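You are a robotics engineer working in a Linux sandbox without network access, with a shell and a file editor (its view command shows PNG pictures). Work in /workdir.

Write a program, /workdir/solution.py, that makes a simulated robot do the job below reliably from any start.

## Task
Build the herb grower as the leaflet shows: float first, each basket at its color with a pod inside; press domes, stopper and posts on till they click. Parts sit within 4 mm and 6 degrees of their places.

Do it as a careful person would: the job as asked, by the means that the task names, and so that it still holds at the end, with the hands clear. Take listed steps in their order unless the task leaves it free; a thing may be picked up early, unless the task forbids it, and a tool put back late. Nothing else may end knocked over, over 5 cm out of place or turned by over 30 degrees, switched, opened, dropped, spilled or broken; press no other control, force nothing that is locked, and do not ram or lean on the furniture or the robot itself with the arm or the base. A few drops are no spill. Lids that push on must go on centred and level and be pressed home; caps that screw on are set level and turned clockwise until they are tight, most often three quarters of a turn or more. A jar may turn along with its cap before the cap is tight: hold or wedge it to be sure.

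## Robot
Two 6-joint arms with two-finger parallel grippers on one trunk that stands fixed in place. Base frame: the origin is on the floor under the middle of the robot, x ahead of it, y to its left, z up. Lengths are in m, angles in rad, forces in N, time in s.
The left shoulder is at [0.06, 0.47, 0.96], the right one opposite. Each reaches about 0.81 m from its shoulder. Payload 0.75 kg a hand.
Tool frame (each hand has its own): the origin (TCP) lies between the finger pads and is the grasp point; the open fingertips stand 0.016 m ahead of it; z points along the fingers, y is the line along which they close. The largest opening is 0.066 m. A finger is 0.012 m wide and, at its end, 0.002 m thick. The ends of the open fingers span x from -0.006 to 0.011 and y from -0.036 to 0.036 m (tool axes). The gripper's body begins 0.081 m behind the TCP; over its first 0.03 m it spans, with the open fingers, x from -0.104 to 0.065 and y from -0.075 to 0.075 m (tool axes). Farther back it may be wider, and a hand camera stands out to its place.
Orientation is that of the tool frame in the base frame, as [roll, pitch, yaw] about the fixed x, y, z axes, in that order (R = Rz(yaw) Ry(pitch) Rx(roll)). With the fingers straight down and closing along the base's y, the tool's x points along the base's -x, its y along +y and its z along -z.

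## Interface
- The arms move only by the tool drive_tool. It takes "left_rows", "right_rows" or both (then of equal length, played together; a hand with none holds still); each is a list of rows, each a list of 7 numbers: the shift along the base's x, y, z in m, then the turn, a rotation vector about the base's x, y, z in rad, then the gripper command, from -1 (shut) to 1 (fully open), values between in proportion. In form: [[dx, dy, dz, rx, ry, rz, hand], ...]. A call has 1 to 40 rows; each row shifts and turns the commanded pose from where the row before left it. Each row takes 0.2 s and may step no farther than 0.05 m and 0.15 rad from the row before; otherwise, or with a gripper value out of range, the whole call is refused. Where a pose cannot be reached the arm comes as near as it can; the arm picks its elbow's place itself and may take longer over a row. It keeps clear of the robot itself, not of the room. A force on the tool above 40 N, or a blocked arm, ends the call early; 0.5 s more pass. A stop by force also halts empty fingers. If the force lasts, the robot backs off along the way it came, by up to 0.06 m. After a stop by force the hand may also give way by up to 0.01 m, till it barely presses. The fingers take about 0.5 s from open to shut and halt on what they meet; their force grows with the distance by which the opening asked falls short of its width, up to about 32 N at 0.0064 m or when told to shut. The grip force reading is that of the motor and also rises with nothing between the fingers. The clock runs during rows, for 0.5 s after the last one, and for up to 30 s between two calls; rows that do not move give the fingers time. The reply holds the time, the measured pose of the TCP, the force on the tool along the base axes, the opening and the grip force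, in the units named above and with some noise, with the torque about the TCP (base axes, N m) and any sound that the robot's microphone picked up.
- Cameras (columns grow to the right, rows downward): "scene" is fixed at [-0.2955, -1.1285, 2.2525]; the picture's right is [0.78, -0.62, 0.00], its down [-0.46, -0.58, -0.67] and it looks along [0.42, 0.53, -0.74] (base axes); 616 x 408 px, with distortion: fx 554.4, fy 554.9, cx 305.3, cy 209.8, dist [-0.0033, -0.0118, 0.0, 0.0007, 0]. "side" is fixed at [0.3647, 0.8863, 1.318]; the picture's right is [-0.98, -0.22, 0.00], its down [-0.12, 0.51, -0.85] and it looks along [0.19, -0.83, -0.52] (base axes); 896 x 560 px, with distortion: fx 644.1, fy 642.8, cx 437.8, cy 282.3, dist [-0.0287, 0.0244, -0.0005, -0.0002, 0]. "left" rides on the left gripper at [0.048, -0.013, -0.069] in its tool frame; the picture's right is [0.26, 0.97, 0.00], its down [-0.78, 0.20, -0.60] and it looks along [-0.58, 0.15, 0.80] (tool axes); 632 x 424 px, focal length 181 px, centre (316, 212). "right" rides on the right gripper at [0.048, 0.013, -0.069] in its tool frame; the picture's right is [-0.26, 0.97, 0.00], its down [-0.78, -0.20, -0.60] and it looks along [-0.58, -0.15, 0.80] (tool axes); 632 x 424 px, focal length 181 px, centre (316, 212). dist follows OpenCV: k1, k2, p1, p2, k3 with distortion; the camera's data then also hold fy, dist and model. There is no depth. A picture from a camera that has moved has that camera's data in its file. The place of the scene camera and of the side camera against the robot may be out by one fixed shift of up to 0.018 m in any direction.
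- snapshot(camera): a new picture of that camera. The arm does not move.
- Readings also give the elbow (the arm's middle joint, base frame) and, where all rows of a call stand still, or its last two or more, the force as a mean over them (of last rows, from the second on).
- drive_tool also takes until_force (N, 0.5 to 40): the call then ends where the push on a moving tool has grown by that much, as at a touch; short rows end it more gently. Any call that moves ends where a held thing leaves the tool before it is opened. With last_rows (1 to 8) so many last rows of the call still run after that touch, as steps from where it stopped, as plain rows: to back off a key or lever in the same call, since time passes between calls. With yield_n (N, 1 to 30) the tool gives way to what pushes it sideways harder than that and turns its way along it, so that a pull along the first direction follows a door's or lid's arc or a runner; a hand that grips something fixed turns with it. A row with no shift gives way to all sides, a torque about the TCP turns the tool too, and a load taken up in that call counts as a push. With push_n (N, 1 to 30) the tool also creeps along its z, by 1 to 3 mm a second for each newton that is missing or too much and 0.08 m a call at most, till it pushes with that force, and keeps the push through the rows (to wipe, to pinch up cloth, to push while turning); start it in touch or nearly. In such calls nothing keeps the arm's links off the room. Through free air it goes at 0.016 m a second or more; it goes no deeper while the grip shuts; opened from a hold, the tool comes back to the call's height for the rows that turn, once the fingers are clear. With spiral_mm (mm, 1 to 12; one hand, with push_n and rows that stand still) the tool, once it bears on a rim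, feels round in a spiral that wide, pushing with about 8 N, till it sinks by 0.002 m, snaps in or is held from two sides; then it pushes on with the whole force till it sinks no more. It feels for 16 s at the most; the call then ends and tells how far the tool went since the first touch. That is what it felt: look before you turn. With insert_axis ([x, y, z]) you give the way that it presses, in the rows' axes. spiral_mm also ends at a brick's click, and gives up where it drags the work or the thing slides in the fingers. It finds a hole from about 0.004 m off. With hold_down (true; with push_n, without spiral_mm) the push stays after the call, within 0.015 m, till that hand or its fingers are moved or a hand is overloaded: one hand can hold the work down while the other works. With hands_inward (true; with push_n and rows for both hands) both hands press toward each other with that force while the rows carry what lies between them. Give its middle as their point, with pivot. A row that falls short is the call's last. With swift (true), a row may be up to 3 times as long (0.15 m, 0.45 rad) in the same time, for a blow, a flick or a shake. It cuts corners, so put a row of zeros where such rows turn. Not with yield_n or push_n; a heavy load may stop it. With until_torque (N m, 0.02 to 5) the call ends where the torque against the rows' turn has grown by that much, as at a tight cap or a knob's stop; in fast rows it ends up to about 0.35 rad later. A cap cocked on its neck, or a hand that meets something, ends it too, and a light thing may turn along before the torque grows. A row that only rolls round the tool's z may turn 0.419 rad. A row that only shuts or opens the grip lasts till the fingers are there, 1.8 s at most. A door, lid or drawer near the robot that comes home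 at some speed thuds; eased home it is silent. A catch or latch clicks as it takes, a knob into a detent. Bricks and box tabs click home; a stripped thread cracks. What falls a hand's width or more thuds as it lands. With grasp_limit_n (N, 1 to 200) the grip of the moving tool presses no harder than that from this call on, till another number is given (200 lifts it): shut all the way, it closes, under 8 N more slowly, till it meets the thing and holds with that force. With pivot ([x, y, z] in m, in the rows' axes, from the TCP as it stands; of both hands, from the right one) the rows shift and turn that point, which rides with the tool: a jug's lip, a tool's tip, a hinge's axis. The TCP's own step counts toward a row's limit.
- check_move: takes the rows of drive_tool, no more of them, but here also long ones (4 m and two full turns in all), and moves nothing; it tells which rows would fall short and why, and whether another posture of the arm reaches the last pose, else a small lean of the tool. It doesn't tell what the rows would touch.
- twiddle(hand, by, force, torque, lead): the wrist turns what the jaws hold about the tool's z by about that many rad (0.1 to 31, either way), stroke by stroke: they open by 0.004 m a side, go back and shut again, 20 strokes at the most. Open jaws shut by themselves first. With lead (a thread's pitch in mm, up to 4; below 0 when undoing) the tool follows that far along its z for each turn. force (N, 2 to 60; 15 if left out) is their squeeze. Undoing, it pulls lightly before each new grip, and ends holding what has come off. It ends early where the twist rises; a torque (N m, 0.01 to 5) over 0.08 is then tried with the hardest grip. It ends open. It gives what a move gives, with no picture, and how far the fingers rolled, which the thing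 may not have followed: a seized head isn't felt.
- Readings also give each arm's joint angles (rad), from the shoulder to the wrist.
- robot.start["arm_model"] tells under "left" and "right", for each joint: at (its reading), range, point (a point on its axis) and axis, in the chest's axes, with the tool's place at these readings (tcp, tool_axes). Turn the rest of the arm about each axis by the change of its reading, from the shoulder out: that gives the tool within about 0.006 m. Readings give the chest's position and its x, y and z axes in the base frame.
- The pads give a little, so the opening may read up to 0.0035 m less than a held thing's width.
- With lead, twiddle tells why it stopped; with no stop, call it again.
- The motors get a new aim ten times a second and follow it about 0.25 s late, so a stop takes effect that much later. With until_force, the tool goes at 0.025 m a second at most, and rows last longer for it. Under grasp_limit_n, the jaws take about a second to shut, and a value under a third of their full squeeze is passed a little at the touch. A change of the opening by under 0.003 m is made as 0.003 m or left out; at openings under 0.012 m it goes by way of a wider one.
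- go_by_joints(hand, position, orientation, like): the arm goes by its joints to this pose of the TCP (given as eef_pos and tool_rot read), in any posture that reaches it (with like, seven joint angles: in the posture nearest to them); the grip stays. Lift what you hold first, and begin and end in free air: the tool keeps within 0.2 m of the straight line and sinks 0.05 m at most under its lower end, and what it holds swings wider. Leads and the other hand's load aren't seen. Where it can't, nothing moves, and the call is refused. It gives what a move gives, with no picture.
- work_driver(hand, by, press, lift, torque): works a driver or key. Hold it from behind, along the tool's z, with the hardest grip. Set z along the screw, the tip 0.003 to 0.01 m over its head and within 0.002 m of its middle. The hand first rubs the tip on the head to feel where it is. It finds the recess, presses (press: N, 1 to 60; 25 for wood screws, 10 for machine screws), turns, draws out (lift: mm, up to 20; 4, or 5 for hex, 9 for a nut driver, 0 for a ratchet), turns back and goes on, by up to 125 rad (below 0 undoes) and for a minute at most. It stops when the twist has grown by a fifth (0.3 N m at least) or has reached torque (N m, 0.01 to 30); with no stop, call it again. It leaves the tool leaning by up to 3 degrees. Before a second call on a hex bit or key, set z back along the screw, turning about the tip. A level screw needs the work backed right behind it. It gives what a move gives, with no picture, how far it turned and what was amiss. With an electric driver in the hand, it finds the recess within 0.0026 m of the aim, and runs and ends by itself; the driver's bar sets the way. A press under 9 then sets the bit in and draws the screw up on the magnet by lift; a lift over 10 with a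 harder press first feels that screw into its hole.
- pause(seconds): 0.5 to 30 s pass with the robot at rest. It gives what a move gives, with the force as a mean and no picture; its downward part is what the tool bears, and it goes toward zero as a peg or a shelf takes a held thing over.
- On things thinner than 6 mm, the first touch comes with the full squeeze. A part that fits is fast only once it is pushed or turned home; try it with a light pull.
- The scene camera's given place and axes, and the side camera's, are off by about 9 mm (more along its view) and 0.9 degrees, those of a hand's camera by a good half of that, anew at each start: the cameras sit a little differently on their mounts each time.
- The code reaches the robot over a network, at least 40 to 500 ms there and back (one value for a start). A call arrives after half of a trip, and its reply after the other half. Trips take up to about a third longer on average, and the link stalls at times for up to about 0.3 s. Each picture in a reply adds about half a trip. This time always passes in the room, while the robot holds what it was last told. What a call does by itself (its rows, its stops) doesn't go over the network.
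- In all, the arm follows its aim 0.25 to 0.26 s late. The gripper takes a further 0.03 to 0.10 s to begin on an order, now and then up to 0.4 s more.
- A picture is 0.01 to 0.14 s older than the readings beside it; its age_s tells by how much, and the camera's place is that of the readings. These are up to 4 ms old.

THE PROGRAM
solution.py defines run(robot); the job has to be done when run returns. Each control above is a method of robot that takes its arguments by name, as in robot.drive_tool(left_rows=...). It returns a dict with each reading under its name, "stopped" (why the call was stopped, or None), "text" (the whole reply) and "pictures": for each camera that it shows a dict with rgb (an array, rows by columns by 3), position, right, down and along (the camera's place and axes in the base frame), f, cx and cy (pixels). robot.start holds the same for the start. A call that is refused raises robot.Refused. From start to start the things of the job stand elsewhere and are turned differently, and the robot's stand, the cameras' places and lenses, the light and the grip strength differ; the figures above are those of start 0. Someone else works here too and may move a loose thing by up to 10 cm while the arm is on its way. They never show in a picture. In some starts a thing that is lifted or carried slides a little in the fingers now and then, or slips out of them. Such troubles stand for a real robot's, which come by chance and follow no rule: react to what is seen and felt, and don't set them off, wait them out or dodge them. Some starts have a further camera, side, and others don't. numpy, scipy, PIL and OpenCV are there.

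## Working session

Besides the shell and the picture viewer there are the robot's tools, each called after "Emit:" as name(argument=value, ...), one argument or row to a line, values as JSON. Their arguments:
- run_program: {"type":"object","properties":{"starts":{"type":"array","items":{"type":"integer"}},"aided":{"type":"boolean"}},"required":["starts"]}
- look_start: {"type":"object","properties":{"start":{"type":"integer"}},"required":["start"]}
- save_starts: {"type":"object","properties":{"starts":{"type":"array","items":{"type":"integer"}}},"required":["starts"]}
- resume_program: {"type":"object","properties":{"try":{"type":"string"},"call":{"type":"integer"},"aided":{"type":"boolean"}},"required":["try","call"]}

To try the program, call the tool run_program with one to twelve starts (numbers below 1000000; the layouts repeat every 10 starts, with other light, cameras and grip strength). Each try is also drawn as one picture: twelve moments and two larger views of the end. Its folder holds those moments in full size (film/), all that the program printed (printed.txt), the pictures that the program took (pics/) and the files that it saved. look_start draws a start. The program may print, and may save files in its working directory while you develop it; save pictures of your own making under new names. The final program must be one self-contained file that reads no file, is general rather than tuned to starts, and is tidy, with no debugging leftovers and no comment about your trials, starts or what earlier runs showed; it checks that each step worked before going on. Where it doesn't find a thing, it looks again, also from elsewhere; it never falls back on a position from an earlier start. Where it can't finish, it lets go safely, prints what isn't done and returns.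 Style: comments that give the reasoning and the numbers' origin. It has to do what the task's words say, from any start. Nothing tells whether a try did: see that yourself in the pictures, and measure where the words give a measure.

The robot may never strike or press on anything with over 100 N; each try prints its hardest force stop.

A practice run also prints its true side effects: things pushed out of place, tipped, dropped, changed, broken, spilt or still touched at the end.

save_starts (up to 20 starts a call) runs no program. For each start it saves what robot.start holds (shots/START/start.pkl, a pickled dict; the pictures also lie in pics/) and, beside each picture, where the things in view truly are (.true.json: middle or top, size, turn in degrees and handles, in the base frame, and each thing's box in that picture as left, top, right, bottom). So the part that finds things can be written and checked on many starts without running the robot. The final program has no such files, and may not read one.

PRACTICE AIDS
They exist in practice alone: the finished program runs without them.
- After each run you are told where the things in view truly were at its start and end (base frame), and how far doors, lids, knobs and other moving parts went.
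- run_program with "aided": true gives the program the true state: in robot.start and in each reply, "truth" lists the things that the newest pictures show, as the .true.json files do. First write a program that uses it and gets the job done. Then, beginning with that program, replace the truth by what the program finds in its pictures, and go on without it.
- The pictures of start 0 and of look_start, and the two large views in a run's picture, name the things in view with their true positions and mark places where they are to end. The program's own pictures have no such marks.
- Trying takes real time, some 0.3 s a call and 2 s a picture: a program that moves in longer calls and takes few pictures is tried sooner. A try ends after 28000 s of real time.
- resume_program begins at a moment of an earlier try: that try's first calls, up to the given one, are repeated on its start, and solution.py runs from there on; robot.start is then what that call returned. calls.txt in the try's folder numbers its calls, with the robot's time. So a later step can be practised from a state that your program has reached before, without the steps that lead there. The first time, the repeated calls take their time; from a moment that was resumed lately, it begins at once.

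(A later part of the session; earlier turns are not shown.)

View /workdir/v/c.png

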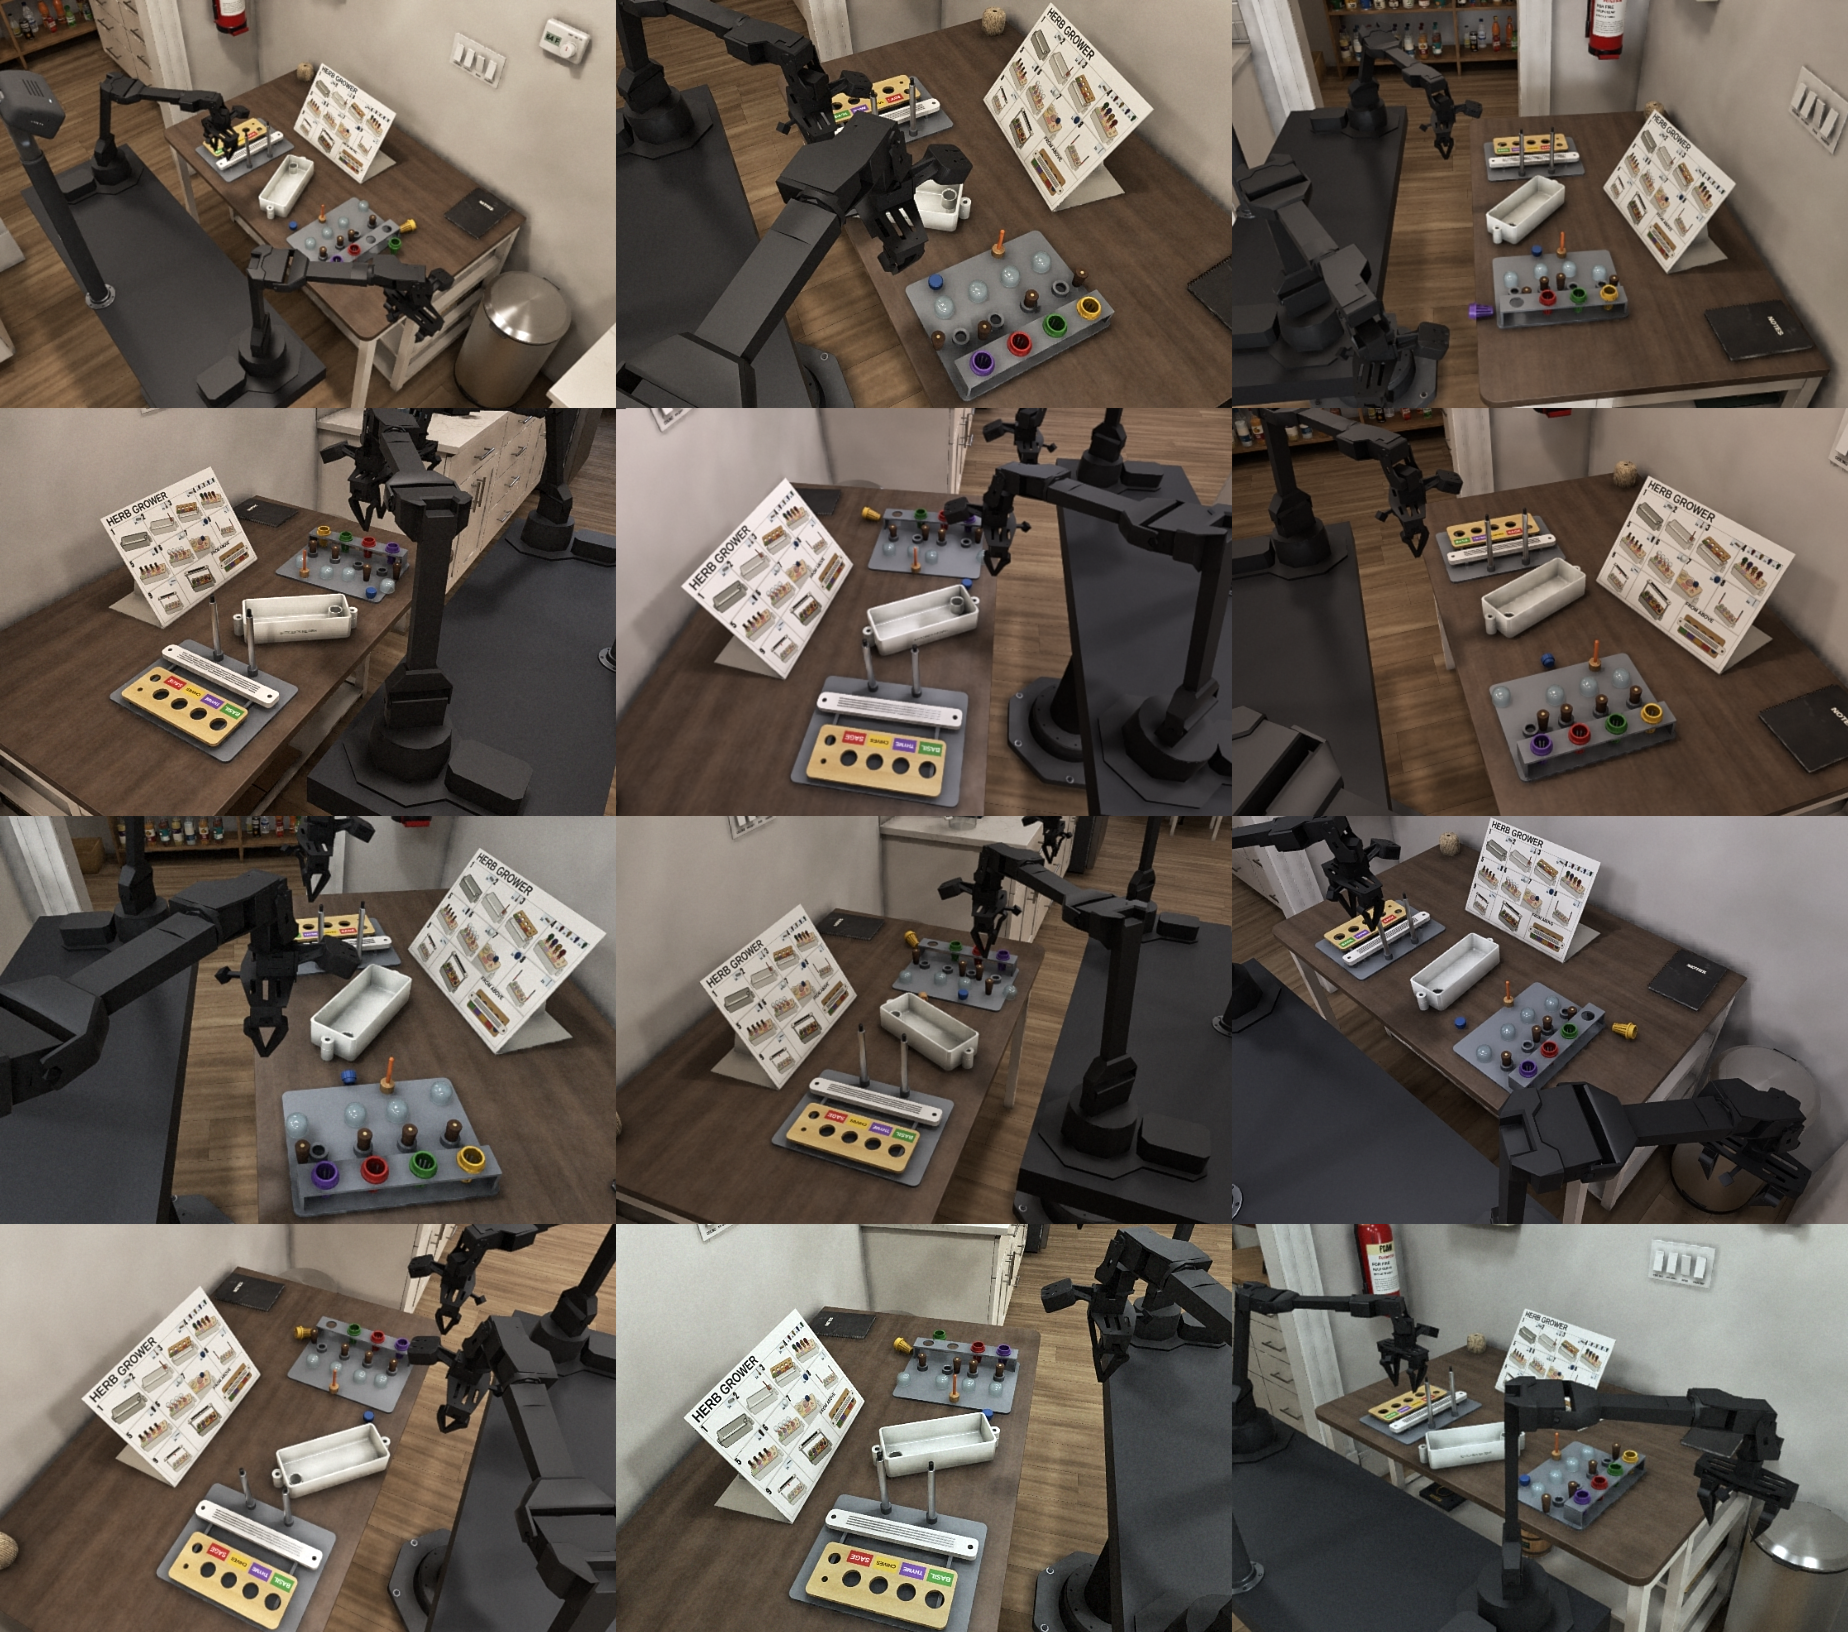

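View /workdir/v/d.png

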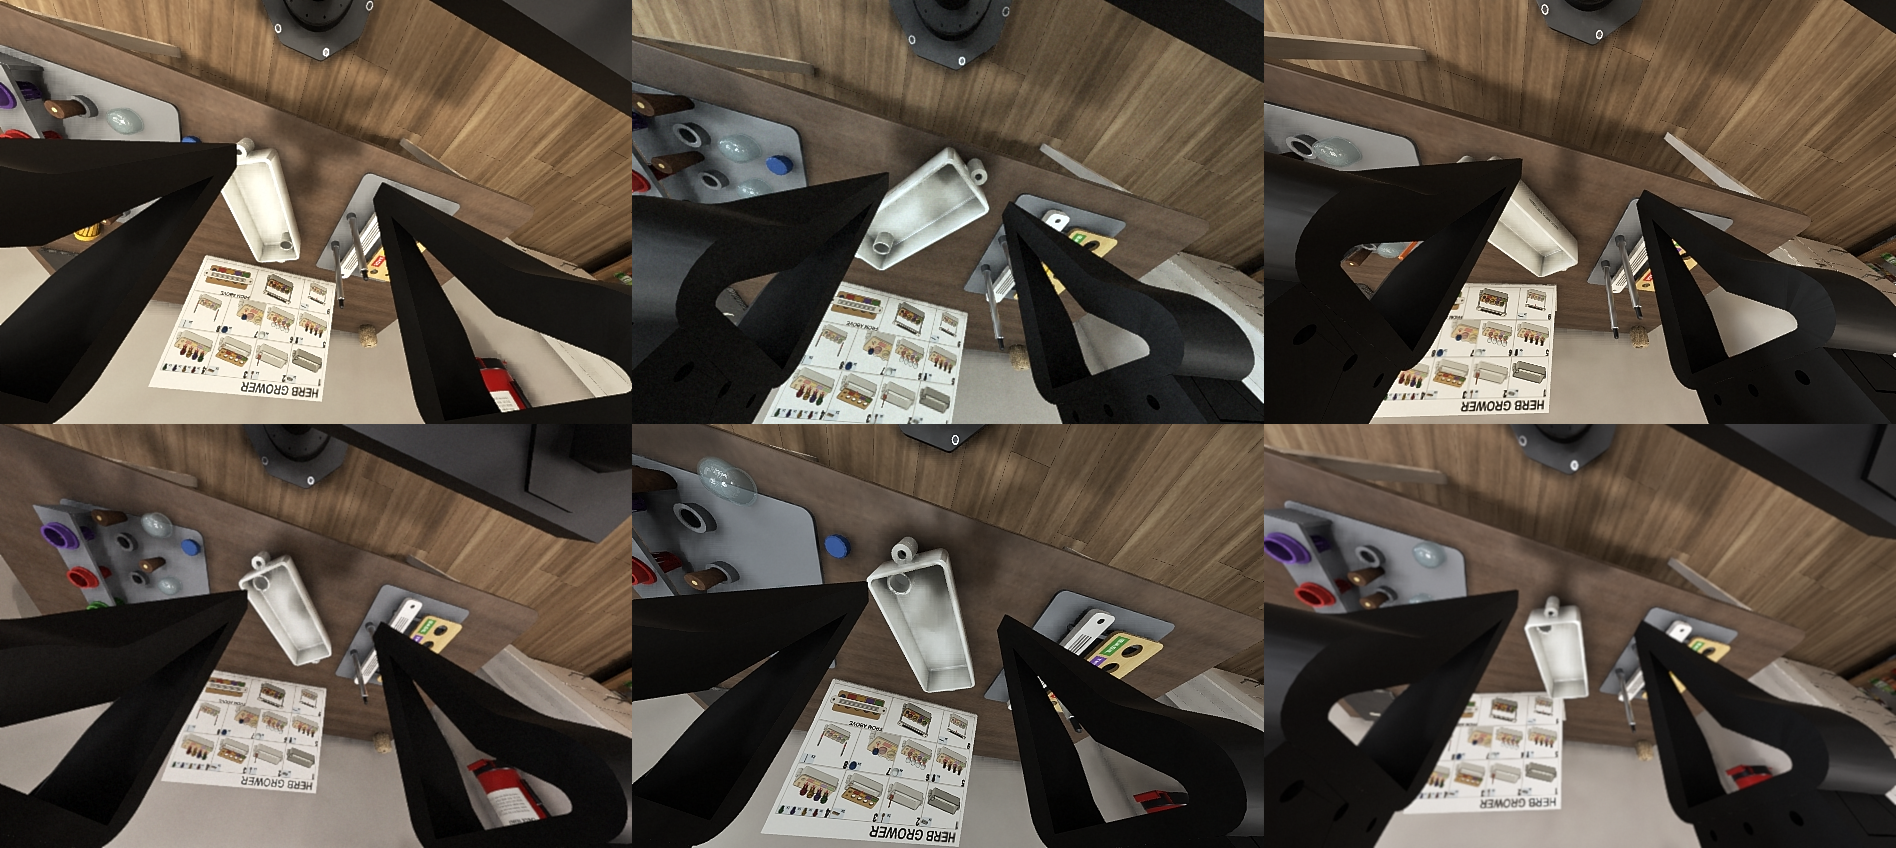

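```bash
cd /workdir; python3 - <<'E'
import pickle,numpy as np
from scipy.spatial.transform import Rotation as Rot
np.set_printoptions(precision=4,suppress=True,linewidth=200)
for i in range(20):
    d=pickle.load(open(f'shots/{i}/start.pkl','rb'))
    s=f"{i} {d['arm_model']['left']['point'][1]} {d['arm_model']['right']['point'][1]} {d['chest position']}"
    for h in('left','right'):
        p=d['pictures'][h];R=Rot.from_euler('xyz',d[h+'_tool_rot']).as_matrix()
        s+=f" | {R.T@(p['position']-d[h+'_eef_pos'])} {R.T@p['along']} {p['f']} {p.get('dist')}"
    print(s)
E
cat > solution.py <<'E'
import time, numpy as np
def run(robot):
    print([a for a in dir(robot) if not a.startswith('_')])
    print(robot.start.keys())
    print(robot.start.get('truth'))
    def show(r,full=False):
        print({k:v for k,v in r.items() if k not in('pictures','text','truth') and (full or k.startswith('left') or k in('time_s','stopped'))}, list(r.get('pictures',{})), len(r.get('truth',[])))
    t=time.time(); r=robot.drive_tool(left_rows=[[0.01,0,0,0,0,0,1]]*5); print(time.time()-t); show(r,True); print(r['text'])
    for k in range(3):
        t=time.time(); r=robot.drive_tool(left_rows=[[0,0,0,0,0,0,1]]); print(time.time()-t); show(r)
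    t=time.time(); r=robot.snapshot(camera='left'); print(time.time()-t); show(r); print(r['text']); print([t['name'] for t in r['truth']])
    t=time.time(); r=robot.pause(seconds=0.5); print(time.time()-t); show(r)
    t=time.time(); r=robot.check_move(left_rows=[[0.3,-0.1,-0.1,0,0,0,1]]); print(time.time()-t); print(r)
    for k in range(4):
        r=robot.drive_tool(left_rows=[[0.001,0,0,0,0,0,1]]); show(r)
    r=robot.drive_tool(left_rows=[[0,0,0,0,0,0,-1]]*4); show(r)
    r=robot.snapshot(camera='left')
    r=robot.drive_tool(left_rows=[[0,0,0,0,0,0,0]]*4); show(r)
    r=robot.snapshot(camera='left')
E
```

```text
0 [0.06, 0.47, 0.0] [0.06, -0.47, 0.0] [0.0001, 0.0001, 0.96] | [ 0.048  -0.0114 -0.0696] [-0.5763  0.1526  0.8028] 180.6 None | [ 0.0487  0.0135 -0.0697] [-0.577  -0.1526  0.8025] 180.6 None
1 [0.06, 0.47, 0.0] [0.06, -0.47, 0.0] [-0.0, 0.0001, 0.9599] | [ 0.047  -0.0121 -0.0695] [-0.5779  0.1534  0.8015] 180.6 None | [ 0.0475  0.0135 -0.0699] [-0.5784 -0.1533  0.8012] 180.6 None
2 [0.06, 0.47, 0.0] [0.06, -0.47, 0.0] [0.0, 0.0, 0.9598] | [ 0.0485 -0.0121 -0.0694] [-0.5784  0.1528  0.8013] 180.6 None | [ 0.0509  0.0133 -0.0682] [-0.5769 -0.1536  0.8022] 180.6 None
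3 [0.06, 0.47, 0.0] [0.06, -0.47, 0.0] [-0.0002, -0.0, 0.96] | [ 0.0462 -0.013  -0.0695] [-0.5758  0.1537  0.803 ] 180.6 None | [ 0.0468  0.0131 -0.07  ] [-0.5759 -0.1524  0.8033] 180.6 None
4 [0.06, 0.47, 0.0] [0.06, -0.47, 0.0] [0.0, -0.0001, 0.96] | [ 0.0469 -0.0138 -0.07  ] [-0.5765  0.1519  0.8029] 180.6 None | [ 0.0465  0.0124 -0.0702] [-0.5763 -0.1533  0.8028] 180.6 None
5 [0.06, 0.47, 0.0] [0.06, -0.47, 0.0] [0.0001, -0.0001, 0.96] | [ 0.0471 -0.0115 -0.0694] [-0.577   0.1535  0.8021] 180.6 None | [ 0.0481  0.0139 -0.0702] [-0.577  -0.1536  0.8022] 180.6 None
6 [0.06, 0.47, 0.0] [0.06, -0.47, 0.0] [0.0, 0.0, 0.9599] | [ 0.0484 -0.0131 -0.0697] [-0.5747  0.1539  0.8037] 180.6 None | [ 0.048   0.0114 -0.0702] [-0.5762 -0.1506  0.8034] 180.6 None
7 [0.06, 0.47, 0.0] [0.06, -0.47, 0.0] [-0.0, -0.0002, 0.9599] | [ 0.0467 -0.0119 -0.0697] [-0.5763  0.1522  0.803 ] 180.6 None | [ 0.0481  0.014  -0.0702] [-0.5764 -0.153   0.8028] 180.6 None
8 [0.06, 0.47, 0.0] [0.06, -0.47, 0.0] [0.0, 0.0, 0.9601] | [ 0.0473 -0.0133 -0.0694] [-0.5771  0.1525  0.8022] 180.6 None | [ 0.0466  0.0124 -0.0701] [-0.5761 -0.1521  0.8031] 180.6 None
9 [0.06, 0.47, 0.0] [0.06, -0.47, 0.0] [0.0, 0.0001, 0.9598] | [ 0.0477 -0.0138 -0.0695] [-0.5764  0.1547  0.8023] 180.6 None | [ 0.0474  0.0121 -0.0696] [-0.5766 -0.1519  0.8028] 180.6 None
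10 [0.06, 0.47, 0.0] [0.06, -0.47, 0.0] [0.0001, -0.0, 0.9601] | [ 0.0487 -0.0125 -0.0693] [-0.5776  0.1537  0.8017] 180.6 None | [ 0.0486  0.0124 -0.0699] [-0.5772 -0.1534  0.8021] 180.6 None
11 [0.06, 0.47, 0.0] [0.06, -0.47, 0.0] [0.0, 0.0, 0.96] | [ 0.0467 -0.0118 -0.0696] [-0.576   0.1529  0.803 ] 180.6 None | [ 0.0477  0.0137 -0.0702] [-0.5743 -0.1525  0.8042] 180.6 None
12 [0.06, 0.47, 0.0] [0.06, -0.47, 0.0] [-0.0001, 0.0001, 0.96] | [ 0.0466 -0.0136 -0.0695] [-0.5773  0.153   0.802 ] 180.6 None | [ 0.0464  0.0128 -0.0702] [-0.5763 -0.1544  0.8025] 180.6 None
13 [0.06, 0.47, 0.0] [0.06, -0.47, 0.0] [-0.0003, 0.0, 0.96] | [ 0.0481 -0.0112 -0.0696] [-0.5783  0.1537  0.8012] 180.6 None | [ 0.0489  0.0134 -0.07  ] [-0.5774 -0.1533  0.8019] 180.6 None
14 [0.06, 0.47, 0.0] [0.06, -0.47, 0.0] [0.0, -0.0, 0.96] | [ 0.049  -0.0122 -0.0692] [-0.5788  0.1517  0.8013] 180.6 None | [ 0.0487  0.0123 -0.07  ] [-0.5777 -0.1542  0.8015] 180.6 None
15 [0.06, 0.47, 0.0] [0.06, -0.47, 0.0] [-0.0001, -0.0, 0.96] | [ 0.0471 -0.0133 -0.0695] [-0.5775  0.1517  0.8022] 180.6 None | [ 0.047   0.0126 -0.07  ] [-0.5767 -0.1544  0.8023] 180.6 None
16 [0.06, 0.47, 0.0] [0.06, -0.47, 0.0] [0.0, 0.0, 0.96] | [ 0.0467 -0.0132 -0.0692] [-0.5781  0.1514  0.8019] 180.6 None | [ 0.0468  0.0132 -0.0699] [-0.5779 -0.1533  0.8016] 180.6 None
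17 [0.06, 0.47, 0.0] [0.06, -0.47, 0.0] [0.0, 0.0, 0.9599] | [ 0.0481 -0.0117 -0.0694] [-0.5756  0.1521  0.8034] 180.6 None | [ 0.0482  0.0131 -0.0699] [-0.5762 -0.1524  0.803 ] 180.6 None
18 [0.06, 0.47, 0.0] [0.06, -0.47, 0.0] [0.0001, 0.0002, 0.96] | [ 0.0471 -0.0133 -0.0696] [-0.5771  0.1517  0.8025] 180.6 None | [ 0.047   0.0125 -0.0698] [-0.5773 -0.1517  0.8023] 180.6 None
19 [0.06, 0.47, 0.0] [0.06, -0.47, 0.0] [-0.0001, 0.0, 0.9601] | [ 0.0475 -0.014  -0.0698] [-0.5766  0.1547  0.8022] 180.6 None | [ 0.0465  0.012  -0.07  ] [-0.5772 -0.1515  0.8025] 180.6 None
```

Emit:
run_program(
  starts=[0],
  aided=true,
)

```text
start 0: the program ran to its end; ended at 16 s after 15 calls; force stops 0; side effects: none; picture: runs/002_start0/film.png
truly, at the start (base frame, m): stoneware trough middle [0.559, 0.074, 0.773], turned 27.0 degrees; level float middle [0.561, -0.13, 0.79], turned -98.0 degrees; planting deck middle [0.571, 0.437, 0.761], turned 0.0 degrees; green seed basket middle [0.665, -0.387, 0.769], turned -19.0 degrees; peat pod middle [0.457, -0.257, 0.771], turned -90.0 degrees; purple seed basket middle [0.457, -0.327, 0.781], turned -90.0 degrees; peat pod middle [0.533, -0.257, 0.771], turned -90.0 degrees; yellow seed basket middle [0.769, -0.345, 0.758], turned -129.0 degrees; peat pod middle [0.581, -0.26, 0.771], turned 80.0 degrees; red seed basket middle [0.533, -0.327, 0.781], turned -90.0 degrees; peat pod middle [0.685, -0.257, 0.771], turned -90.0 degrees; lamp bar middle [0.571, 0.33, 0.768], turned 0.0 degrees; humidity dome middle [0.457, -0.19, 0.764], turned -90.0 degrees; humidity dome middle [0.533, -0.19, 0.764], turned -90.0 degrees; humidity dome middle [0.609, -0.19, 0.764], turned -90.0 degrees; humidity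 dome middle [0.719, -0.176, 0.764], turned 108.0 degrees
truly, at the end (base frame, m): stoneware trough middle [0.559, 0.074, 0.773], turned 27.0 degrees; level float middle [0.561, -0.13, 0.79], turned -98.0 degrees; planting deck middle [0.571, 0.437, 0.761], turned 0.0 degrees; green seed basket middle [0.665, -0.387, 0.769], turned -19.0 degrees; peat pod middle [0.457, -0.257, 0.771], turned -90.0 degrees; purple seed basket middle [0.457, -0.327, 0.781], turned -90.0 degrees; peat pod middle [0.533, -0.257, 0.771], turned -90.0 degrees; yellow seed basket middle [0.769, -0.345, 0.758], turned -129.0 degrees; peat pod middle [0.581, -0.26, 0.771], turned 80.0 degrees; red seed basket middle [0.533, -0.327, 0.781], turned -90.0 degrees; peat pod middle [0.685, -0.257, 0.771], turned -90.0 degrees; lamp bar middle [0.571, 0.33, 0.768], turned 0.0 degrees; humidity dome middle [0.457, -0.19, 0.764], turned -90.0 degrees; humidity dome middle [0.533, -0.19, 0.764], turned -90.0 degrees; humidity dome middle [0.609, -0.19, 0.764], turned -90.0 degrees; humidity dome middle [0.719, -0.176, 0.764], turned 108.0 degrees
, 14.3, -7.0], 'left_ft_torque': [-0.18, -0.32, 0.0], 'left_grip_width': 0.066, 'left_grip_force': 0.0, 'left_joint angles': [0.829, 0.449, 0.0, 1.011, 0.002, 1.698, 0.824], 'left_elbow': [0.1841, 0.335, 1.2041], "left joints allow a turn about the tool's z of": [3.84, -2.094]} [] 16
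{'stopped': None, 'time_s': 8.8, 'left_eef_pos': [0.3837, 0.1169, 1.0381], 'left_tool_rot': [3.131, -0.012, 3.138], 'left_wrist_force': [-11.7, 12.2, -6.9], 'left_ft_torque': [-0.17, -0.25, 0.03], 'left_grip_width': 0.066, 'left_grip_force': 0.0, 'left_joint angles': [0.829, 0.449, 0.0, 1.011, 0.002, 1.698, 0.824], 'left_elbow': [0.1841, 0.3339, 1.204], "left joints allow a turn about the tool's z of": [3.84, -2.094]} [] 16
{'stopped': None, 'time_s': 9.8, 'left_eef_pos': [0.3844, 0.1163, 1.0385], 'left_tool_rot': [3.131, -0.012, 3.138], 'left_wrist_force': [-12.6, 12.9, -7.2], 'left_ft_torque': [-0.13, -0.28, 0.02], 'left_grip_width': 0.066, 'left_grip_force': 0.0, 'left_joint angles': [0.827, 0.454, 0.0, 1.0, 0.002, 1.703, 0.824], 'left_elbow': [0.185, 0.3343, 1.2028], "left joints allow a turn about the tool's z of": [3.84, -2.094]} [] 16
{'stopped': None, 'time_s': 10.8, 'left_eef_pos': [0.3859, 0.1166, 1.038], 'left_tool_rot': [3.131, -0.012, 3.138], 'left_wrist_force': [-12.3, 12.9, -8.3], 'left_ft_torque': [-0.18, -0.26, 0.03], 'left_grip_width': 0.066, 'left_grip_force': 0.1, 'left_joint angles': [0.826, 0.457, 0.0, 0.997, 0.002, 1.703, 0.82], 'left_elbow': [0.1861, 0.3329, 1.2031], "left joints allow a turn about the tool's z of": [3.84, -2.094]} [] 16
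{'stopped': None, 'time_s': 12.8, 'left_eef_pos': [0.387, 0.1158, 1.0383], 'left_tool_rot': [3.135, -0.009, 3.138], 'left_wrist_force': [-5.2, 5.0, -2.5], 'left_mean force': [-5.79, 5.87, -3.05], 'left_ft_torque': [-0.3, -0.13, -0.01], 'left_grip_width': 0.0, 'left_grip_force': 24.6, 'left_joint angles': [0.826, 0.459, 0.0, 0.991, 0.002, 1.702, 0.82], 'left_elbow': [0.1869, 0.3331, 1.2021], "left joints allow a turn about the tool's z of": [3.84, -2.094]} [] 16
{'stopped': None, 'time_s': 15.1, 'left_eef_pos': [0.3871, 0.1158, 1.0382], 'left_tool_rot': [3.135, -0.009, 3.138], 'left_wrist_force': [-4.1, 4.6, -1.9], 'left_mean force': [-4.45, 4.64, -1.73], 'left_ft_torque': [-0.14, 0.03, 0.01], 'left_grip_width': 0.033, 'left_grip_force': 0.0, 'left_joint angles': [0.826, 0.461, 0.0, 0.991, 0.002, 1.702, 0.82], 'left_elbow': [0.1869, 0.3331, 1.2021], "left joints allow a turn about the tool's z of": [3.84, -2.094]} [] 16
```

```bash
cd /workdir; ls -R runs | head -50; cut -c1-900 runs/002_start0/printed.txt | head -60; cat runs/002_start0/calls.txt | cut -c1-200
```

```text
runs:
002_start0

runs/002_start0:
calls.txt
film
film.png
pics
printed.txt
solution.py

runs/002_start0/film:
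00_0s.png
01_0s.png
02_5s.png
03_5s.png
04_5s.png
05_5s.png
06_11s.png
07_11s.png
08_11s.png
09_11s.png
10_16s.png
11_16s.png

runs/002_start0/pics:
000_left.json
000_left.png
000_right.json
000_right.png
000_scene.json
000_scene.png
000_side.json
000_side.png
005_left.json
005_left.png
015_left.json
015_left.png
017_left.json
017_left.png
['Refused', 'start']
dict_keys(['stopped', 'text', 'time_s', 'left_eef_pos', 'left_tool_rot', 'left_wrist_force', 'left_ft_torque', 'left_grip_width', 'left_grip_force', 'left_joint angles', 'left_elbow', 'right_eef_pos', 'right_tool_rot', 'right_wrist_force', 'right_ft_torque', 'right_grip_width', 'right_grip_force', 'right_joint angles', 'right_elbow', 'chest position', 'chest axes', 'truth', 'pictures', 'arm_model'])
[{'name': 'stoneware trough', 'centre': [0.559, 0.074, 0.773], 'size': [0.308, 0.11, 0.066], 'yaw': 27.0, 'tilt': 0, 'foot_top_z': [0.74, 0.806]}, {'name': 'level float', 'centre': [0.561, -0.13, 0.79], 'size': [0.027, 0.027, 0.085], 'yaw': -98.0, 'tilt': 0, 'foot_top_z': [0.748, 0.833]}, {'name': 'planting deck', 'centre': [0.571, 0.437, 0.761], 'size': [0.26, 0.11, 0.014], 'yaw': 0.0, 'tilt': 0, 'foot_top_z': [0.754, 0.768]}, {'name': 'green seed basket', 'centre': [0.665, -0.387, 0.769], 'size': [0.043, 0.043, 0.058], 'yaw': -19.0, 'tilt': 0, 'foot_top_z': [0.74, 0.798]}, {'name': 'peat pod', 'centre': [0.457, -0.257, 0.771], 'size': [0.025, 0.025, 0.047], 'yaw': -90.0, 'tilt': 0, 'foot_top_z': [0.748, 0.795]}, {'name': 'purple seed basket', 'centre': [0.457, -0.327, 0.781], 'size': [0.043, 0.043, 0.058], 'yaw': -90.0, 'tilt': 0, 'foot_top_z': [0.752, 0.81]}, {'name': 'peat pod', 'cen
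1.144066333770752
{'stopped': None, 'time_s': 1.7, 'left_eef_pos': [0.3823, 0.118, 1.0387], 'left_tool_rot': [3.131, -0.011, 3.14], 'left_wrist_force': [-11.3, 12.6, -7.1], 'left_ft_torque': [-0.09, -0.26, 0.08], 'left_grip_width': 0.066, 'left_grip_force': 0.0, 'left_joint angles': [0.829, 0.442, 0.0, 1.021, 0.002, 1.695, 0.826], 'left_elbow': [0.1831, 0.3358, 1.2059], 'right_eef_pos': [0.3009, -0.7392, 1.0979], 'right_tool_rot': [3.133, -0.007, 3.138], 'right_wrist_force': [-1.1, 0.7, -0.4], 'right_ft_torque': [-0.12, 0.05, -0.03], 'right_grip_width': 0.066, 'right_grip_force': 0.1, 'right_joint angles': [-0.841, 0.023, 0.0, 1.419, 0.0, 1.712, -0.838], 'right_elbow': [0.104, -0.519, 1.2588], "left joints allow a turn about the tool's z of": [3.84, -2.094], 'chest position': [0.0001, 0.0001, 0.96], 'chest axes': [[1.0, 0.0, 0.0], [0.0, 1.0, 0.0], [0.0, 0.0, 1.0]]} [] 16
time_s: 1.7
left_eef_pos: [0.3823, 0.118, 1.0387]
left_tool_rot: [3.131, -0.011, 3.14]
left_wrist_force: [-11.3, 12.6, -7.1]
left_ft_torque: [-0.09, -0.26, 0.08]
left_grip_width: 0.066
left_grip_force: 0.0
left_joint angles: [0.829, 0.442, 0.0, 1.021, 0.002, 1.695, 0.826]
left_elbow: [0.1831, 0.3358, 1.2059]
right_eef_pos: [0.3009, -0.7392, 1.0979]
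right_tool_rot: [3.133, -0.007, 3.138]
right_wrist_force: [-1.1, 0.7, -0.4]
right_ft_torque: [-0.12, 0.05, -0.03]
right_grip_width: 0.066
right_grip_force: 0.1
right_joint angles: [-0.841, 0.023, 0.0, 1.419, 0.0, 1.712, -0.838]
right_elbow: [0.104, -0.519, 1.2588]
left joints allow a turn about the tool's z of: [3.84, -2.094]
chest position: [0.0001, 0.0001, 0.96]
chest axes: [[1.0, 0.0, 0.0], [0.0, 1.0, 0.0], [0.0, 0.0, 1.0]]
0.6975758075714111
{'stopped': None, 'time_s': 2.8, 'left_eef_pos': [0.3826, 0.1177, 1.0382], 'left_tool_rot': [3.131, -0.012, 3.138], 'left_wrist_force': [-11.0, 11.5, -6.4], 'left_mean force': [-11.59, 11.85, -6.9], 'left_ft_torque': [-0.07, -0.26, 0.05], 'left_grip_width': 0.066, 'left_grip_force': 0.0, 'left_joint angles': [0.829, 0.443, 0.0, 1.019, 0.002, 1.695, 0.824], 'left_elbow': [0.183, 0.3351, 1.205], "left joints allow a turn about the tool's z of": [3.84, -2.094]} [] 16
0.6406307220458984
{'stopped': None, 'time_s': 3.8, 'left_eef_pos': [0.3827, 0.1176, 1.0383], 'left_tool_rot': [3.131, -0.012, 3.138], 'left_wrist_force': [-11.0, 11.2, -5.9], 'left_mean force': [-11.11, 11.47, -6.19], 'left_ft_torque': [-0.07, -0.21, 0.04], 'left_grip_width': 0.066, 'left_grip_force': 0.1, 'left_joint angles': [0.829, 0.443, 0.0, 1.019, 0.002, 1.696, 0.824], 'left_elbow': [0.183, 0.3351, 1.205], "left joints allow a turn about the tool's z of": [3.84, -2.094]} [] 16
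0.6640832424163818
{'stopped': None, 'time_s': 4.8, 'left_eef_pos': [0.3828, 0.1176, 1.0384], 'left_tool_rot': [3.131, -0.012, 3.138], 'left_wrist_force': [-10.1, 9.9, -5.7], 'left_mean force': [-10.48, 11.08, -6.37], 'left_ft_torque': [-0.09, -0.19, 0.03], 'left_grip_width': 0.066, 'left_grip_force': 0.1, 'left_joint angles': [0.829, 0.443, 0.0, 1.018, 0.002, 1.696, 0.824], 'left_elbow': [0.183, 0.3351, 1.205], "left joints allow a turn about the tool's z of": [3.84, -2.094]} [] 16
0.7789130210876465
{'stopped': None} ['left'] 16
taken
['stoneware trough', 'level float', 'planting deck', 'green seed basket', 'peat pod', 'purple seed basket', 'peat pod', 'yellow seed basket', 'peat pod', 'red seed basket', 'peat pod', 'lamp bar', 'humidity dome', 'humidity dome', 'humidity dome', 'humidity dome']
0.9709291458129883
{'stopped': None, 'time_s': 6.5, 'left_eef_pos': [0.3827, 0.1175, 1.0384], 'left_tool_rot': [3.131, -0.01, 3.138], 'left_wrist_force': [-8.7, 8.8, -5.0], 'left_mean force': [-9.31, 9.65, -4.86], 'left_ft_torque': [-0.08, -0.19, 0.04], 'left_grip_width': 0.066, 'left_grip_force': 0.0, 'left_joint angles': [0.829, 0.443, 0.0, 1.018, 0.002, 1.696, 0.824], 'left_elbow': [0.183, 0.3351, 1.205]} [] 16
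0.2564530372619629
{'stopped': None, 'text': 'left hand would fall short: row 1 (row 1: the arm is stretched; short by 0.25 m and 0.0 rad; no clear posture reaches the last pose from here)', 'left hand would fall short': 'row 1 (row 1: the arm is stretched; short by 0.25 m and 0.0 rad; no clear posture reaches the last pose from here)', 'truth': [{'name': 'stoneware trough', 'centre': [0.559, 0.074, 0.773], 'size': [0.308, 0.11, 0.066], 'yaw': 27.0, 'tilt': 0, 'foot_top_z': [0.74, 0.806]}, {'name': 'level float', 'centre': [0.561, -0.13, 0.79], 'size': [0.027, 0.027, 0.085], 'yaw': -98.0, 'tilt': 0, 'foot_top_z': [0.748, 0.833]}, {'name': 'planting deck', 'centre': [0.571, 0.437, 0.761], 'size': [0.26, 0.11, 0.014], 'yaw': 0.0, 'tilt': 0, 'foot_top_z': [0.754, 0.768]}, {'name': 'green seed basket', 'centre': [0.665, -0.387, 0.769], 'size': [0.043, 0.043, 0.058], 'yaw': -19.0, 'tilt': 0, 'foot_top_z': [0.74
{'stopped': None, 'time_s': 7.8, 'left_eef_pos': [0.3836, 0.117, 1.038], 'left_tool_rot': [3.131, -0.012, 3.138], 'left_wrist_force': [-12.7, 14.3, -7.0], 'left_ft_torque': [-0.18, -0.32, 0.0], 'left_grip_width': 0.066, 'left_grip_force': 0.0, 'left_joint angles': [0.829, 0.449, 0.0, 1.011, 0.002, 1.698, 0.824], 'left_elbow': [0.1841, 0.335, 1.2041], "left joints allow a turn about the tool's z of": [3.84, -2.094]} [] 16
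{'stopped': None, 'time_s': 8.8, 'left_eef_pos': [0.3837, 0.1169, 1.0381], 'left_tool_rot': [3.131, -0.012, 3.138], 'left_wrist_force': [-11.7, 12.2, -6.9], 'left_ft_torque': [-0.17, -0.25, 0.03], 'left_grip_width': 0.066, 'left_grip_force': 0.0, 'left_joint angles': [0.829, 0.449, 0.0, 1.011, 0.002, 1.698, 0.824], 'left_elbow': [0.1841, 0.3339, 1.204], "left joints allow a turn about the tool's z of": [3.84, -2.094]} [] 16
{'stopped': None, 'time_s': 9.8, 'left_eef_pos': [0.3844, 0.1163, 1.0385], 'left_tool_rot': [3.131, -0.012, 3.138], 'left_wrist_force': [-12.6, 12.9, -7.2], 'left_ft_torque': [-0.13, -0.28, 0.02], 'left_grip_width': 0.066, 'left_grip_force': 0.0, 'left_joint angles': [0.827, 0.454, 0.0, 1.0, 0.002, 1.703, 0.824], 'left_elbow': [0.185, 0.3343, 1.2028], "left joints allow a turn about the tool's z of": [3.84, -2.094]} [] 16
{'stopped': None, 'time_s': 10.8, 'left_eef_pos': [0.3859, 0.1166, 1.038], 'left_tool_rot': [3.131, -0.012, 3.138], 'left_wrist_force': [-12.3, 12.9, -8.3], 'left_ft_torque': [-0.18, -0.26, 0.03], 'left_grip_width': 0.066, 'left_grip_force': 0.1, 'left_joint angles': [0.826, 0.457, 0.0, 0.997, 0.002, 1.703, 0.82], 'left_elbow': [0.1861, 0.3329, 1.2031], "left joints allow a turn about the tool's z of": [3.84, -2.094]} [] 16
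{'stopped': None, 'time_s': 12.8, 'left_eef_pos': [0.387, 0.1158, 1.0383], 'left_tool_rot': [3.135, -0.009, 3.138], 'left_wrist_force': [-5.2, 5.0, -2.5], 'left_mean force': [-5.79, 5.87, -3.05], 'left_ft_torque': [-0.3, -0.13, -0.01], 'left_grip_width': 0.0, 'left_grip_force': 24.6, 'left_joint angles': [0.826, 0.459, 0.0, 0.991, 0.002, 1.702, 0.82], 'left_elbow': [0.1869, 0.3331, 1.2021], "left joints allow a turn about the tool's z of": [3.84, -2.094]} [] 16
{'stopped': None, 'time_s': 15.1, 'left_eef_pos': [0.3871, 0.1158, 1.0382], 'left_tool_rot': [3.135, -0.009, 3.138], 'left_wrist_force': [-4.1, 4.6, -1.9], 'left_mean force': [-4.45, 4.64, -1.73], 'left_ft_torque': [-0.14, 0.03, 0.01], 'left_grip_width': 0.033, 'left_grip_force': 0.0, 'left_joint angles': [0.826, 0.461, 0.0, 0.991, 0.002, 1.702, 0.82], 'left_elbow': [0.1869, 0.3331, 1.2021], "left joints allow a turn about the tool's z of": [3.84, -2.094]} [] 16
1 1.7 s drive_tool
2 2.8 s drive_tool
3 3.8 s drive_tool
4 4.8 s drive_tool
5 5.1 s snapshot
6 6.5 s pause
7 6.8 s check_move
8 7.8 s drive_tool
9 8.8 s drive_tool
10 9.8 s drive_tool
11 10.8 s drive_tool
12 12.8 s drive_tool
13 13.2 s snapshot
14 15.1 s drive_tool
15 15.4 s snapshot
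```

```bash
cd /workdir; df -h . | tail -1; mkdir -p src exp; cat > exp/base0.py <<'E'
import numpy as np, cv2, pickle, time
from scipy.spatial.transform import Rotation as Rot
def rot(v): return cv2.Rodrigues(np.asarray(v,float))[0]
def rotvec(R): return Rot.from_matrix(R).as_rotvec()
def Rz(a): return rot([0,0,a])
def Ry(a): return rot([0,a,0])
def Rx(a): return rot([a,0,0])
R0=np.diag([-1.,1,-1])
def tool(h,t): return Rz(h)@Ry(-t)@R0
D=np.pi/180
L1,L2,L3,BEND=0.30594,0.300,0.1997,np.arctan2(0.06,0.3)
SH={'left':np.array([0.06,0.47,0.96]),'right':np.array([0.06,-0.47,0.96])}
SG={'left':-1,'right':1}
def fk(hand,q):
    s=SG[hand]
    A=Rz(s*q[0]); B=A@Ry(q[1]); e=SH[hand]+B@np.array([0.06,0,0.3])
    C=B@Ry(q[2]); w=e+C[:,2]*L2
    R=C@Rz(s*q[3])@Ry(q[4])@Rz(s*q[5])
    return w+R[:,2]*L3,R
def ik(hand,p,R):
    s=SG[hand]; w=p-R[:,2]*L3-SH[hand]
    az=np.arctan2(w[1],w[0]); r=np.hypot(w[0],w[1]); d=np.hypot(r,w[2])
    c=(d*d-L1*L1-L2*L2)/(2*L1*L2)
    if abs(c)>1: return None
    e=np.arccos(c); a=np.arctan2(r,w[2])-np.arctan2(L2*np.sin(e),L1+L2*np.cos(e))
    q2=a-BEND; q3=e+BEND
    M=(Rz(az)@Ry(q2+q3)).T@R
    return np.array([s*az,q2,q3,s*np.arctan2(M[1,2],M[0,2]),np.arccos(np.clip(M[2,2],-1,1)),s*np.arctan2(M[2,1],-M[2,0])])
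LIM=np.array([[-3,3],[-1.8,1.2],[0.3,3.0],[-3,3],[0.2,2.17],[-3.0,3.0]])
def ok(q): return q is not None and (q>LIM[:,0]).all() and (q<LIM[:,1]).all()
class Log:
    def __init__(s,robot):
        s.r=robot; s.start=robot.start; s.Refused=robot.Refused; s.f=open('log.pkl','wb'); s.put('start',{},robot.start)
    def put(s,name,kw,r):
        r=dict(r); r['pictures']={c:{k:v for k,v in p.items() if k!='rgb'} for c,p in r.get('pictures',{}).items()}
        pickle.dump((name,kw,r),s.f); s.f.flush()
    def __getattr__(s,name):
        def f(**kw):
            r=getattr(s.r,name)(**kw); s.put(name,kw,r); return r
        return f
class Arm:
    def __init__(s,robot,hand):
        s.robot=robot; s.h=hand; s.grip=1.; s.read(robot.start); s.cp,s.cR=s.p.copy(),s.R.copy()
    def read(s,r):
        s.last=r; s.p=np.array(r[s.h+'_eef_pos']); s.R=Rot.from_euler('xyz',r[s.h+'_tool_rot']).as_matrix(); s.q=np.delete(r[s.h+'_joint angles'],2); s.F=np.array(r[s.h+'_wrist_force']); s.w=r[s.h+'_grip_width']
    def rows(s,rows,**kw):
        for i in range(0,len(rows),40):
            r=s.robot.drive_tool(**{s.h+'_rows':[list(map(float,x)) for x in rows[i:i+40]]},**kw); s.read(r)
            if r['stopped']: print('stopped',r['stopped']); s.cp,s.cR=s.p.copy(),s.R.copy(); break
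        return r
    def line(s,p,R=None,step=0.04,still=1,**kw):
        R=s.cR if R is None else R
        d=np.array(p)-s.cp; w=rotvec(R@s.cR.T); n=int(max(np.linalg.norm(d)/step,np.linalg.norm(w)/0.14))+1
        s.cp,s.cR=np.array(p,float),R
        return s.rows([[*d/n,*w/n,s.grip]]*n+[[0]*6+[s.grip]]*still,**kw)
    def joint(s,p,R,still=1):
        q0=ik(s.h,s.cp,s.cR); q1=ik(s.h,np.array(p),R)
        n=int(max(np.abs(q1-q0).max()/0.12,np.linalg.norm(p-s.cp)/0.035,np.linalg.norm(rotvec(R@s.cR.T))/0.11))+1
        while True:
            P=[fk(s.h,q0+(q1-q0)*k/n) for k in range(n+1)]
            rows=[[*(b[0]-a[0]),*rotvec(b[1]@a[1].T),s.grip] for a,b in zip(P,P[1:])]
            A=np.array(rows)
            if np.linalg.norm(A[:,:3],axis=1).max()<0.049 and np.linalg.norm(A[:,3:6],axis=1).max()<0.148: break
            n+=1
        s.cp,s.cR=np.array(p,float),R
        return s.rows(rows+[[0]*6+[s.grip]]*still)
    def setgrip(s,g,n=2,**kw):
        s.grip=g; return s.rows([[0]*6+[g]]*n,**kw)
    def snap(s): return s.robot.snapshot(camera=s.h)['pictures'][s.h]
E
python3 - <<'E'
exec(open('/workdir/exp/base0.py').read())
np.set_printoptions(precision=4,suppress=True,linewidth=200)
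for i in range(4):
    d=pickle.load(open(f'/workdir/shots/{i}/start.pkl','rb'))
    for h in('left','right'):
        m=d['arm_model'][h]; q=np.delete(m['at'],2); p,R=fk(h,q)
        Rm=Rot.from_euler('xyz',d[h+'_tool_rot']).as_matrix()
        print(p-np.array(m['tcp'])-[0,0,.96],p-d[h+'_eef_pos'],rotvec(R@Rm.T),ik(h,p,R)-q)
E
cat > exp/e1.py <<'E'
def run(robot):
    robot=Log(robot); rng=np.random.default_rng(0)
    T={t['name']:np.array(t['centre']) for t in robot.start['truth']}
    tr=T['stoneware trough']; off=T['planting deck']-[0.571,0.437,0.761]
    for h in('left','right'):
        a=Arm(robot,h)
        a.joint(np.array([0.40,0.3*-SG[h],1.05]),tool(0,0.2))
        for g in (1,0.5,0,-0.5,-1,1):
            a.setgrip(g); a.snap()
        n=0
        while n<36:
            if h=='left': p=np.array([rng.uniform(.38,.68),rng.uniform(-.05,.45),rng.uniform(.86,1.02)])+off*[1,1,0]
            else: p=np.array([rng.uniform(.38,.72),rng.uniform(-.42,0.05),rng.uniform(.88,1.0)])+off*[1,1,0]
            if h=='left' and p[1]>0.08+off[1]: p[2]=max(p[2],0.99)
            az=np.arctan2(*(p-SH[h])[1::-1]); hd=az+rng.uniform(-1.5,1.5); t=rng.uniform(-.3,.7)
            R=tool(hd,t)
            if not ok(ik(h,p,R)): continue
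            if p[0]-0.1*R[0,0]>0.72+off[0]: continue
            up=a.cp.copy(); 
            a.joint(p,R,still=2); a.snap(); n+=1
            print(h,np.round(p,3),round(hd,2),round(t,2),np.round((a.p-p)*1000,1),np.round(rotvec(a.R@R.T)/D,1),a.F,file=open('out.txt','a'))
        a.joint(np.array([0.32,0.55*-SG[h],1.08]),tool(0,0.1))
        robot.snapshot(camera='side'); robot.snapshot(camera='scene')
E
cat exp/base0.py exp/e1.py > solution.py
```

```text
/dev/vda        252G  1.5G   80G   2% /
[ 0.0002 -0.0003 -0.0001] [ 0.     -0.0003 -0.0001] [ 0.0004  0.0005 -0.0012] [ 0.  0. -0. -0.  0. -0.]
[ 0.0002 -0.0003  0.    ] [ 0.0006 -0.0002 -0.0002] [-0.0002 -0.0003  0.0018] [ 0.  0. -0. -0.  0. -0.]
[ 0.0001 -0.0003 -0.0002] [ 0.0001 -0.0003 -0.0001] [0.0003 0.0006 0.0006] [ 0.  0. -0. -0.  0.  0.]
[0.0003 0.0003 0.    ] [0.0004 0.0003 0.0001] [-0.0007  0.0014  0.0015] [ 0.  0. -0. -0.  0. -0.]
[ 0.0001 -0.0004 -0.0001] [ 0.0001 -0.0002 -0.0002] [ 0.001  -0.0005 -0.0003] [ 0.  0. -0. -0.  0.  0.]
[ 0.0002 -0.0003 -0.    ] [ 0.0006 -0.0002 -0.    ] [0.001  0.0012 0.0008] [ 0.  0. -0.  0.  0. -0.]
[ 0.0002 -0.0003 -0.0001] [ 0.0003 -0.0002 -0.0001] [0.0003 0.0017 0.0004] [-0.  0. -0.  0.  0.  0.]
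[ 0.0003  0.0003 -0.0001] [0.0003 0.0004 0.    ] [-0.0001  0.0012  0.0007] [-0.  0. -0. -0.  0. -0.]
```

Emit:
run_program(
  starts=[0],
  aided=true,
)

```text
start 0: the program ran to its end; ended at 350 s after 176 calls; force stops 0; side effects: none; picture: runs/003_start0/film.png
truly, at the start (base frame, m): stoneware trough middle [0.559, 0.074, 0.773], turned 27.0 degrees; level float middle [0.561, -0.13, 0.79], turned -98.0 degrees; planting deck middle [0.571, 0.437, 0.761], turned 0.0 degrees; green seed basket middle [0.665, -0.387, 0.769], turned -19.0 degrees; peat pod middle [0.457, -0.257, 0.771], turned -90.0 degrees; purple seed basket middle [0.457, -0.327, 0.781], turned -90.0 degrees; peat pod middle [0.533, -0.257, 0.771], turned -90.0 degrees; yellow seed basket middle [0.769, -0.345, 0.758], turned -129.0 degrees; peat pod middle [0.581, -0.26, 0.771], turned 80.0 degrees; red seed basket middle [0.533, -0.327, 0.781], turned -90.0 degrees; peat pod middle [0.685, -0.257, 0.771], turned -90.0 degrees; lamp bar middle [0.571, 0.33, 0.768], turned 0.0 degrees; humidity dome middle [0.457, -0.19, 0.764], turned -90.0 degrees; humidity dome middle [0.533, -0.19, 0.764], turned -90.0 degrees; humidity dome middle [0.609, -0.19, 0.764], turned -90.0 degrees; humidity dome middle [0.719, -0.176, 0.764], turned 108.0 degrees
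truly, at the end (base frame, m): stoneware trough middle [0.559, 0.074, 0.773], turned 27.0 degrees; level float middle [0.561, -0.13, 0.79], turned -98.0 degrees; planting deck middle [0.571, 0.437, 0.761], turned 0.0 degrees; green seed basket middle [0.665, -0.387, 0.769], turned -19.0 degrees; peat pod middle [0.457, -0.257, 0.771], turned -90.0 degrees; purple seed basket middle [0.457, -0.327, 0.781], turned -90.0 degrees; peat pod middle [0.533, -0.257, 0.771], turned -90.0 degrees; yellow seed basket middle [0.769, -0.345, 0.758], turned -129.0 degrees; peat pod middle [0.581, -0.26, 0.771], turned 80.0 degrees; red seed basket middle [0.533, -0.327, 0.781], turned -90.0 degrees; peat pod middle [0.685, -0.257, 0.771], turned -90.0 degrees; lamp bar middle [0.571, 0.33, 0.768], turned 0.0 degrees; humidity dome middle [0.457, -0.19, 0.764], turned -90.0 degrees; humidity dome middle [0.533, -0.19, 0.764], turned -90.0 degrees; humidity dome middle [0.609, -0.19, 0.764], turned -90.0 degrees; humidity dome middle [0.719, -0.176, 0.764], turned 108.0 degrees
```

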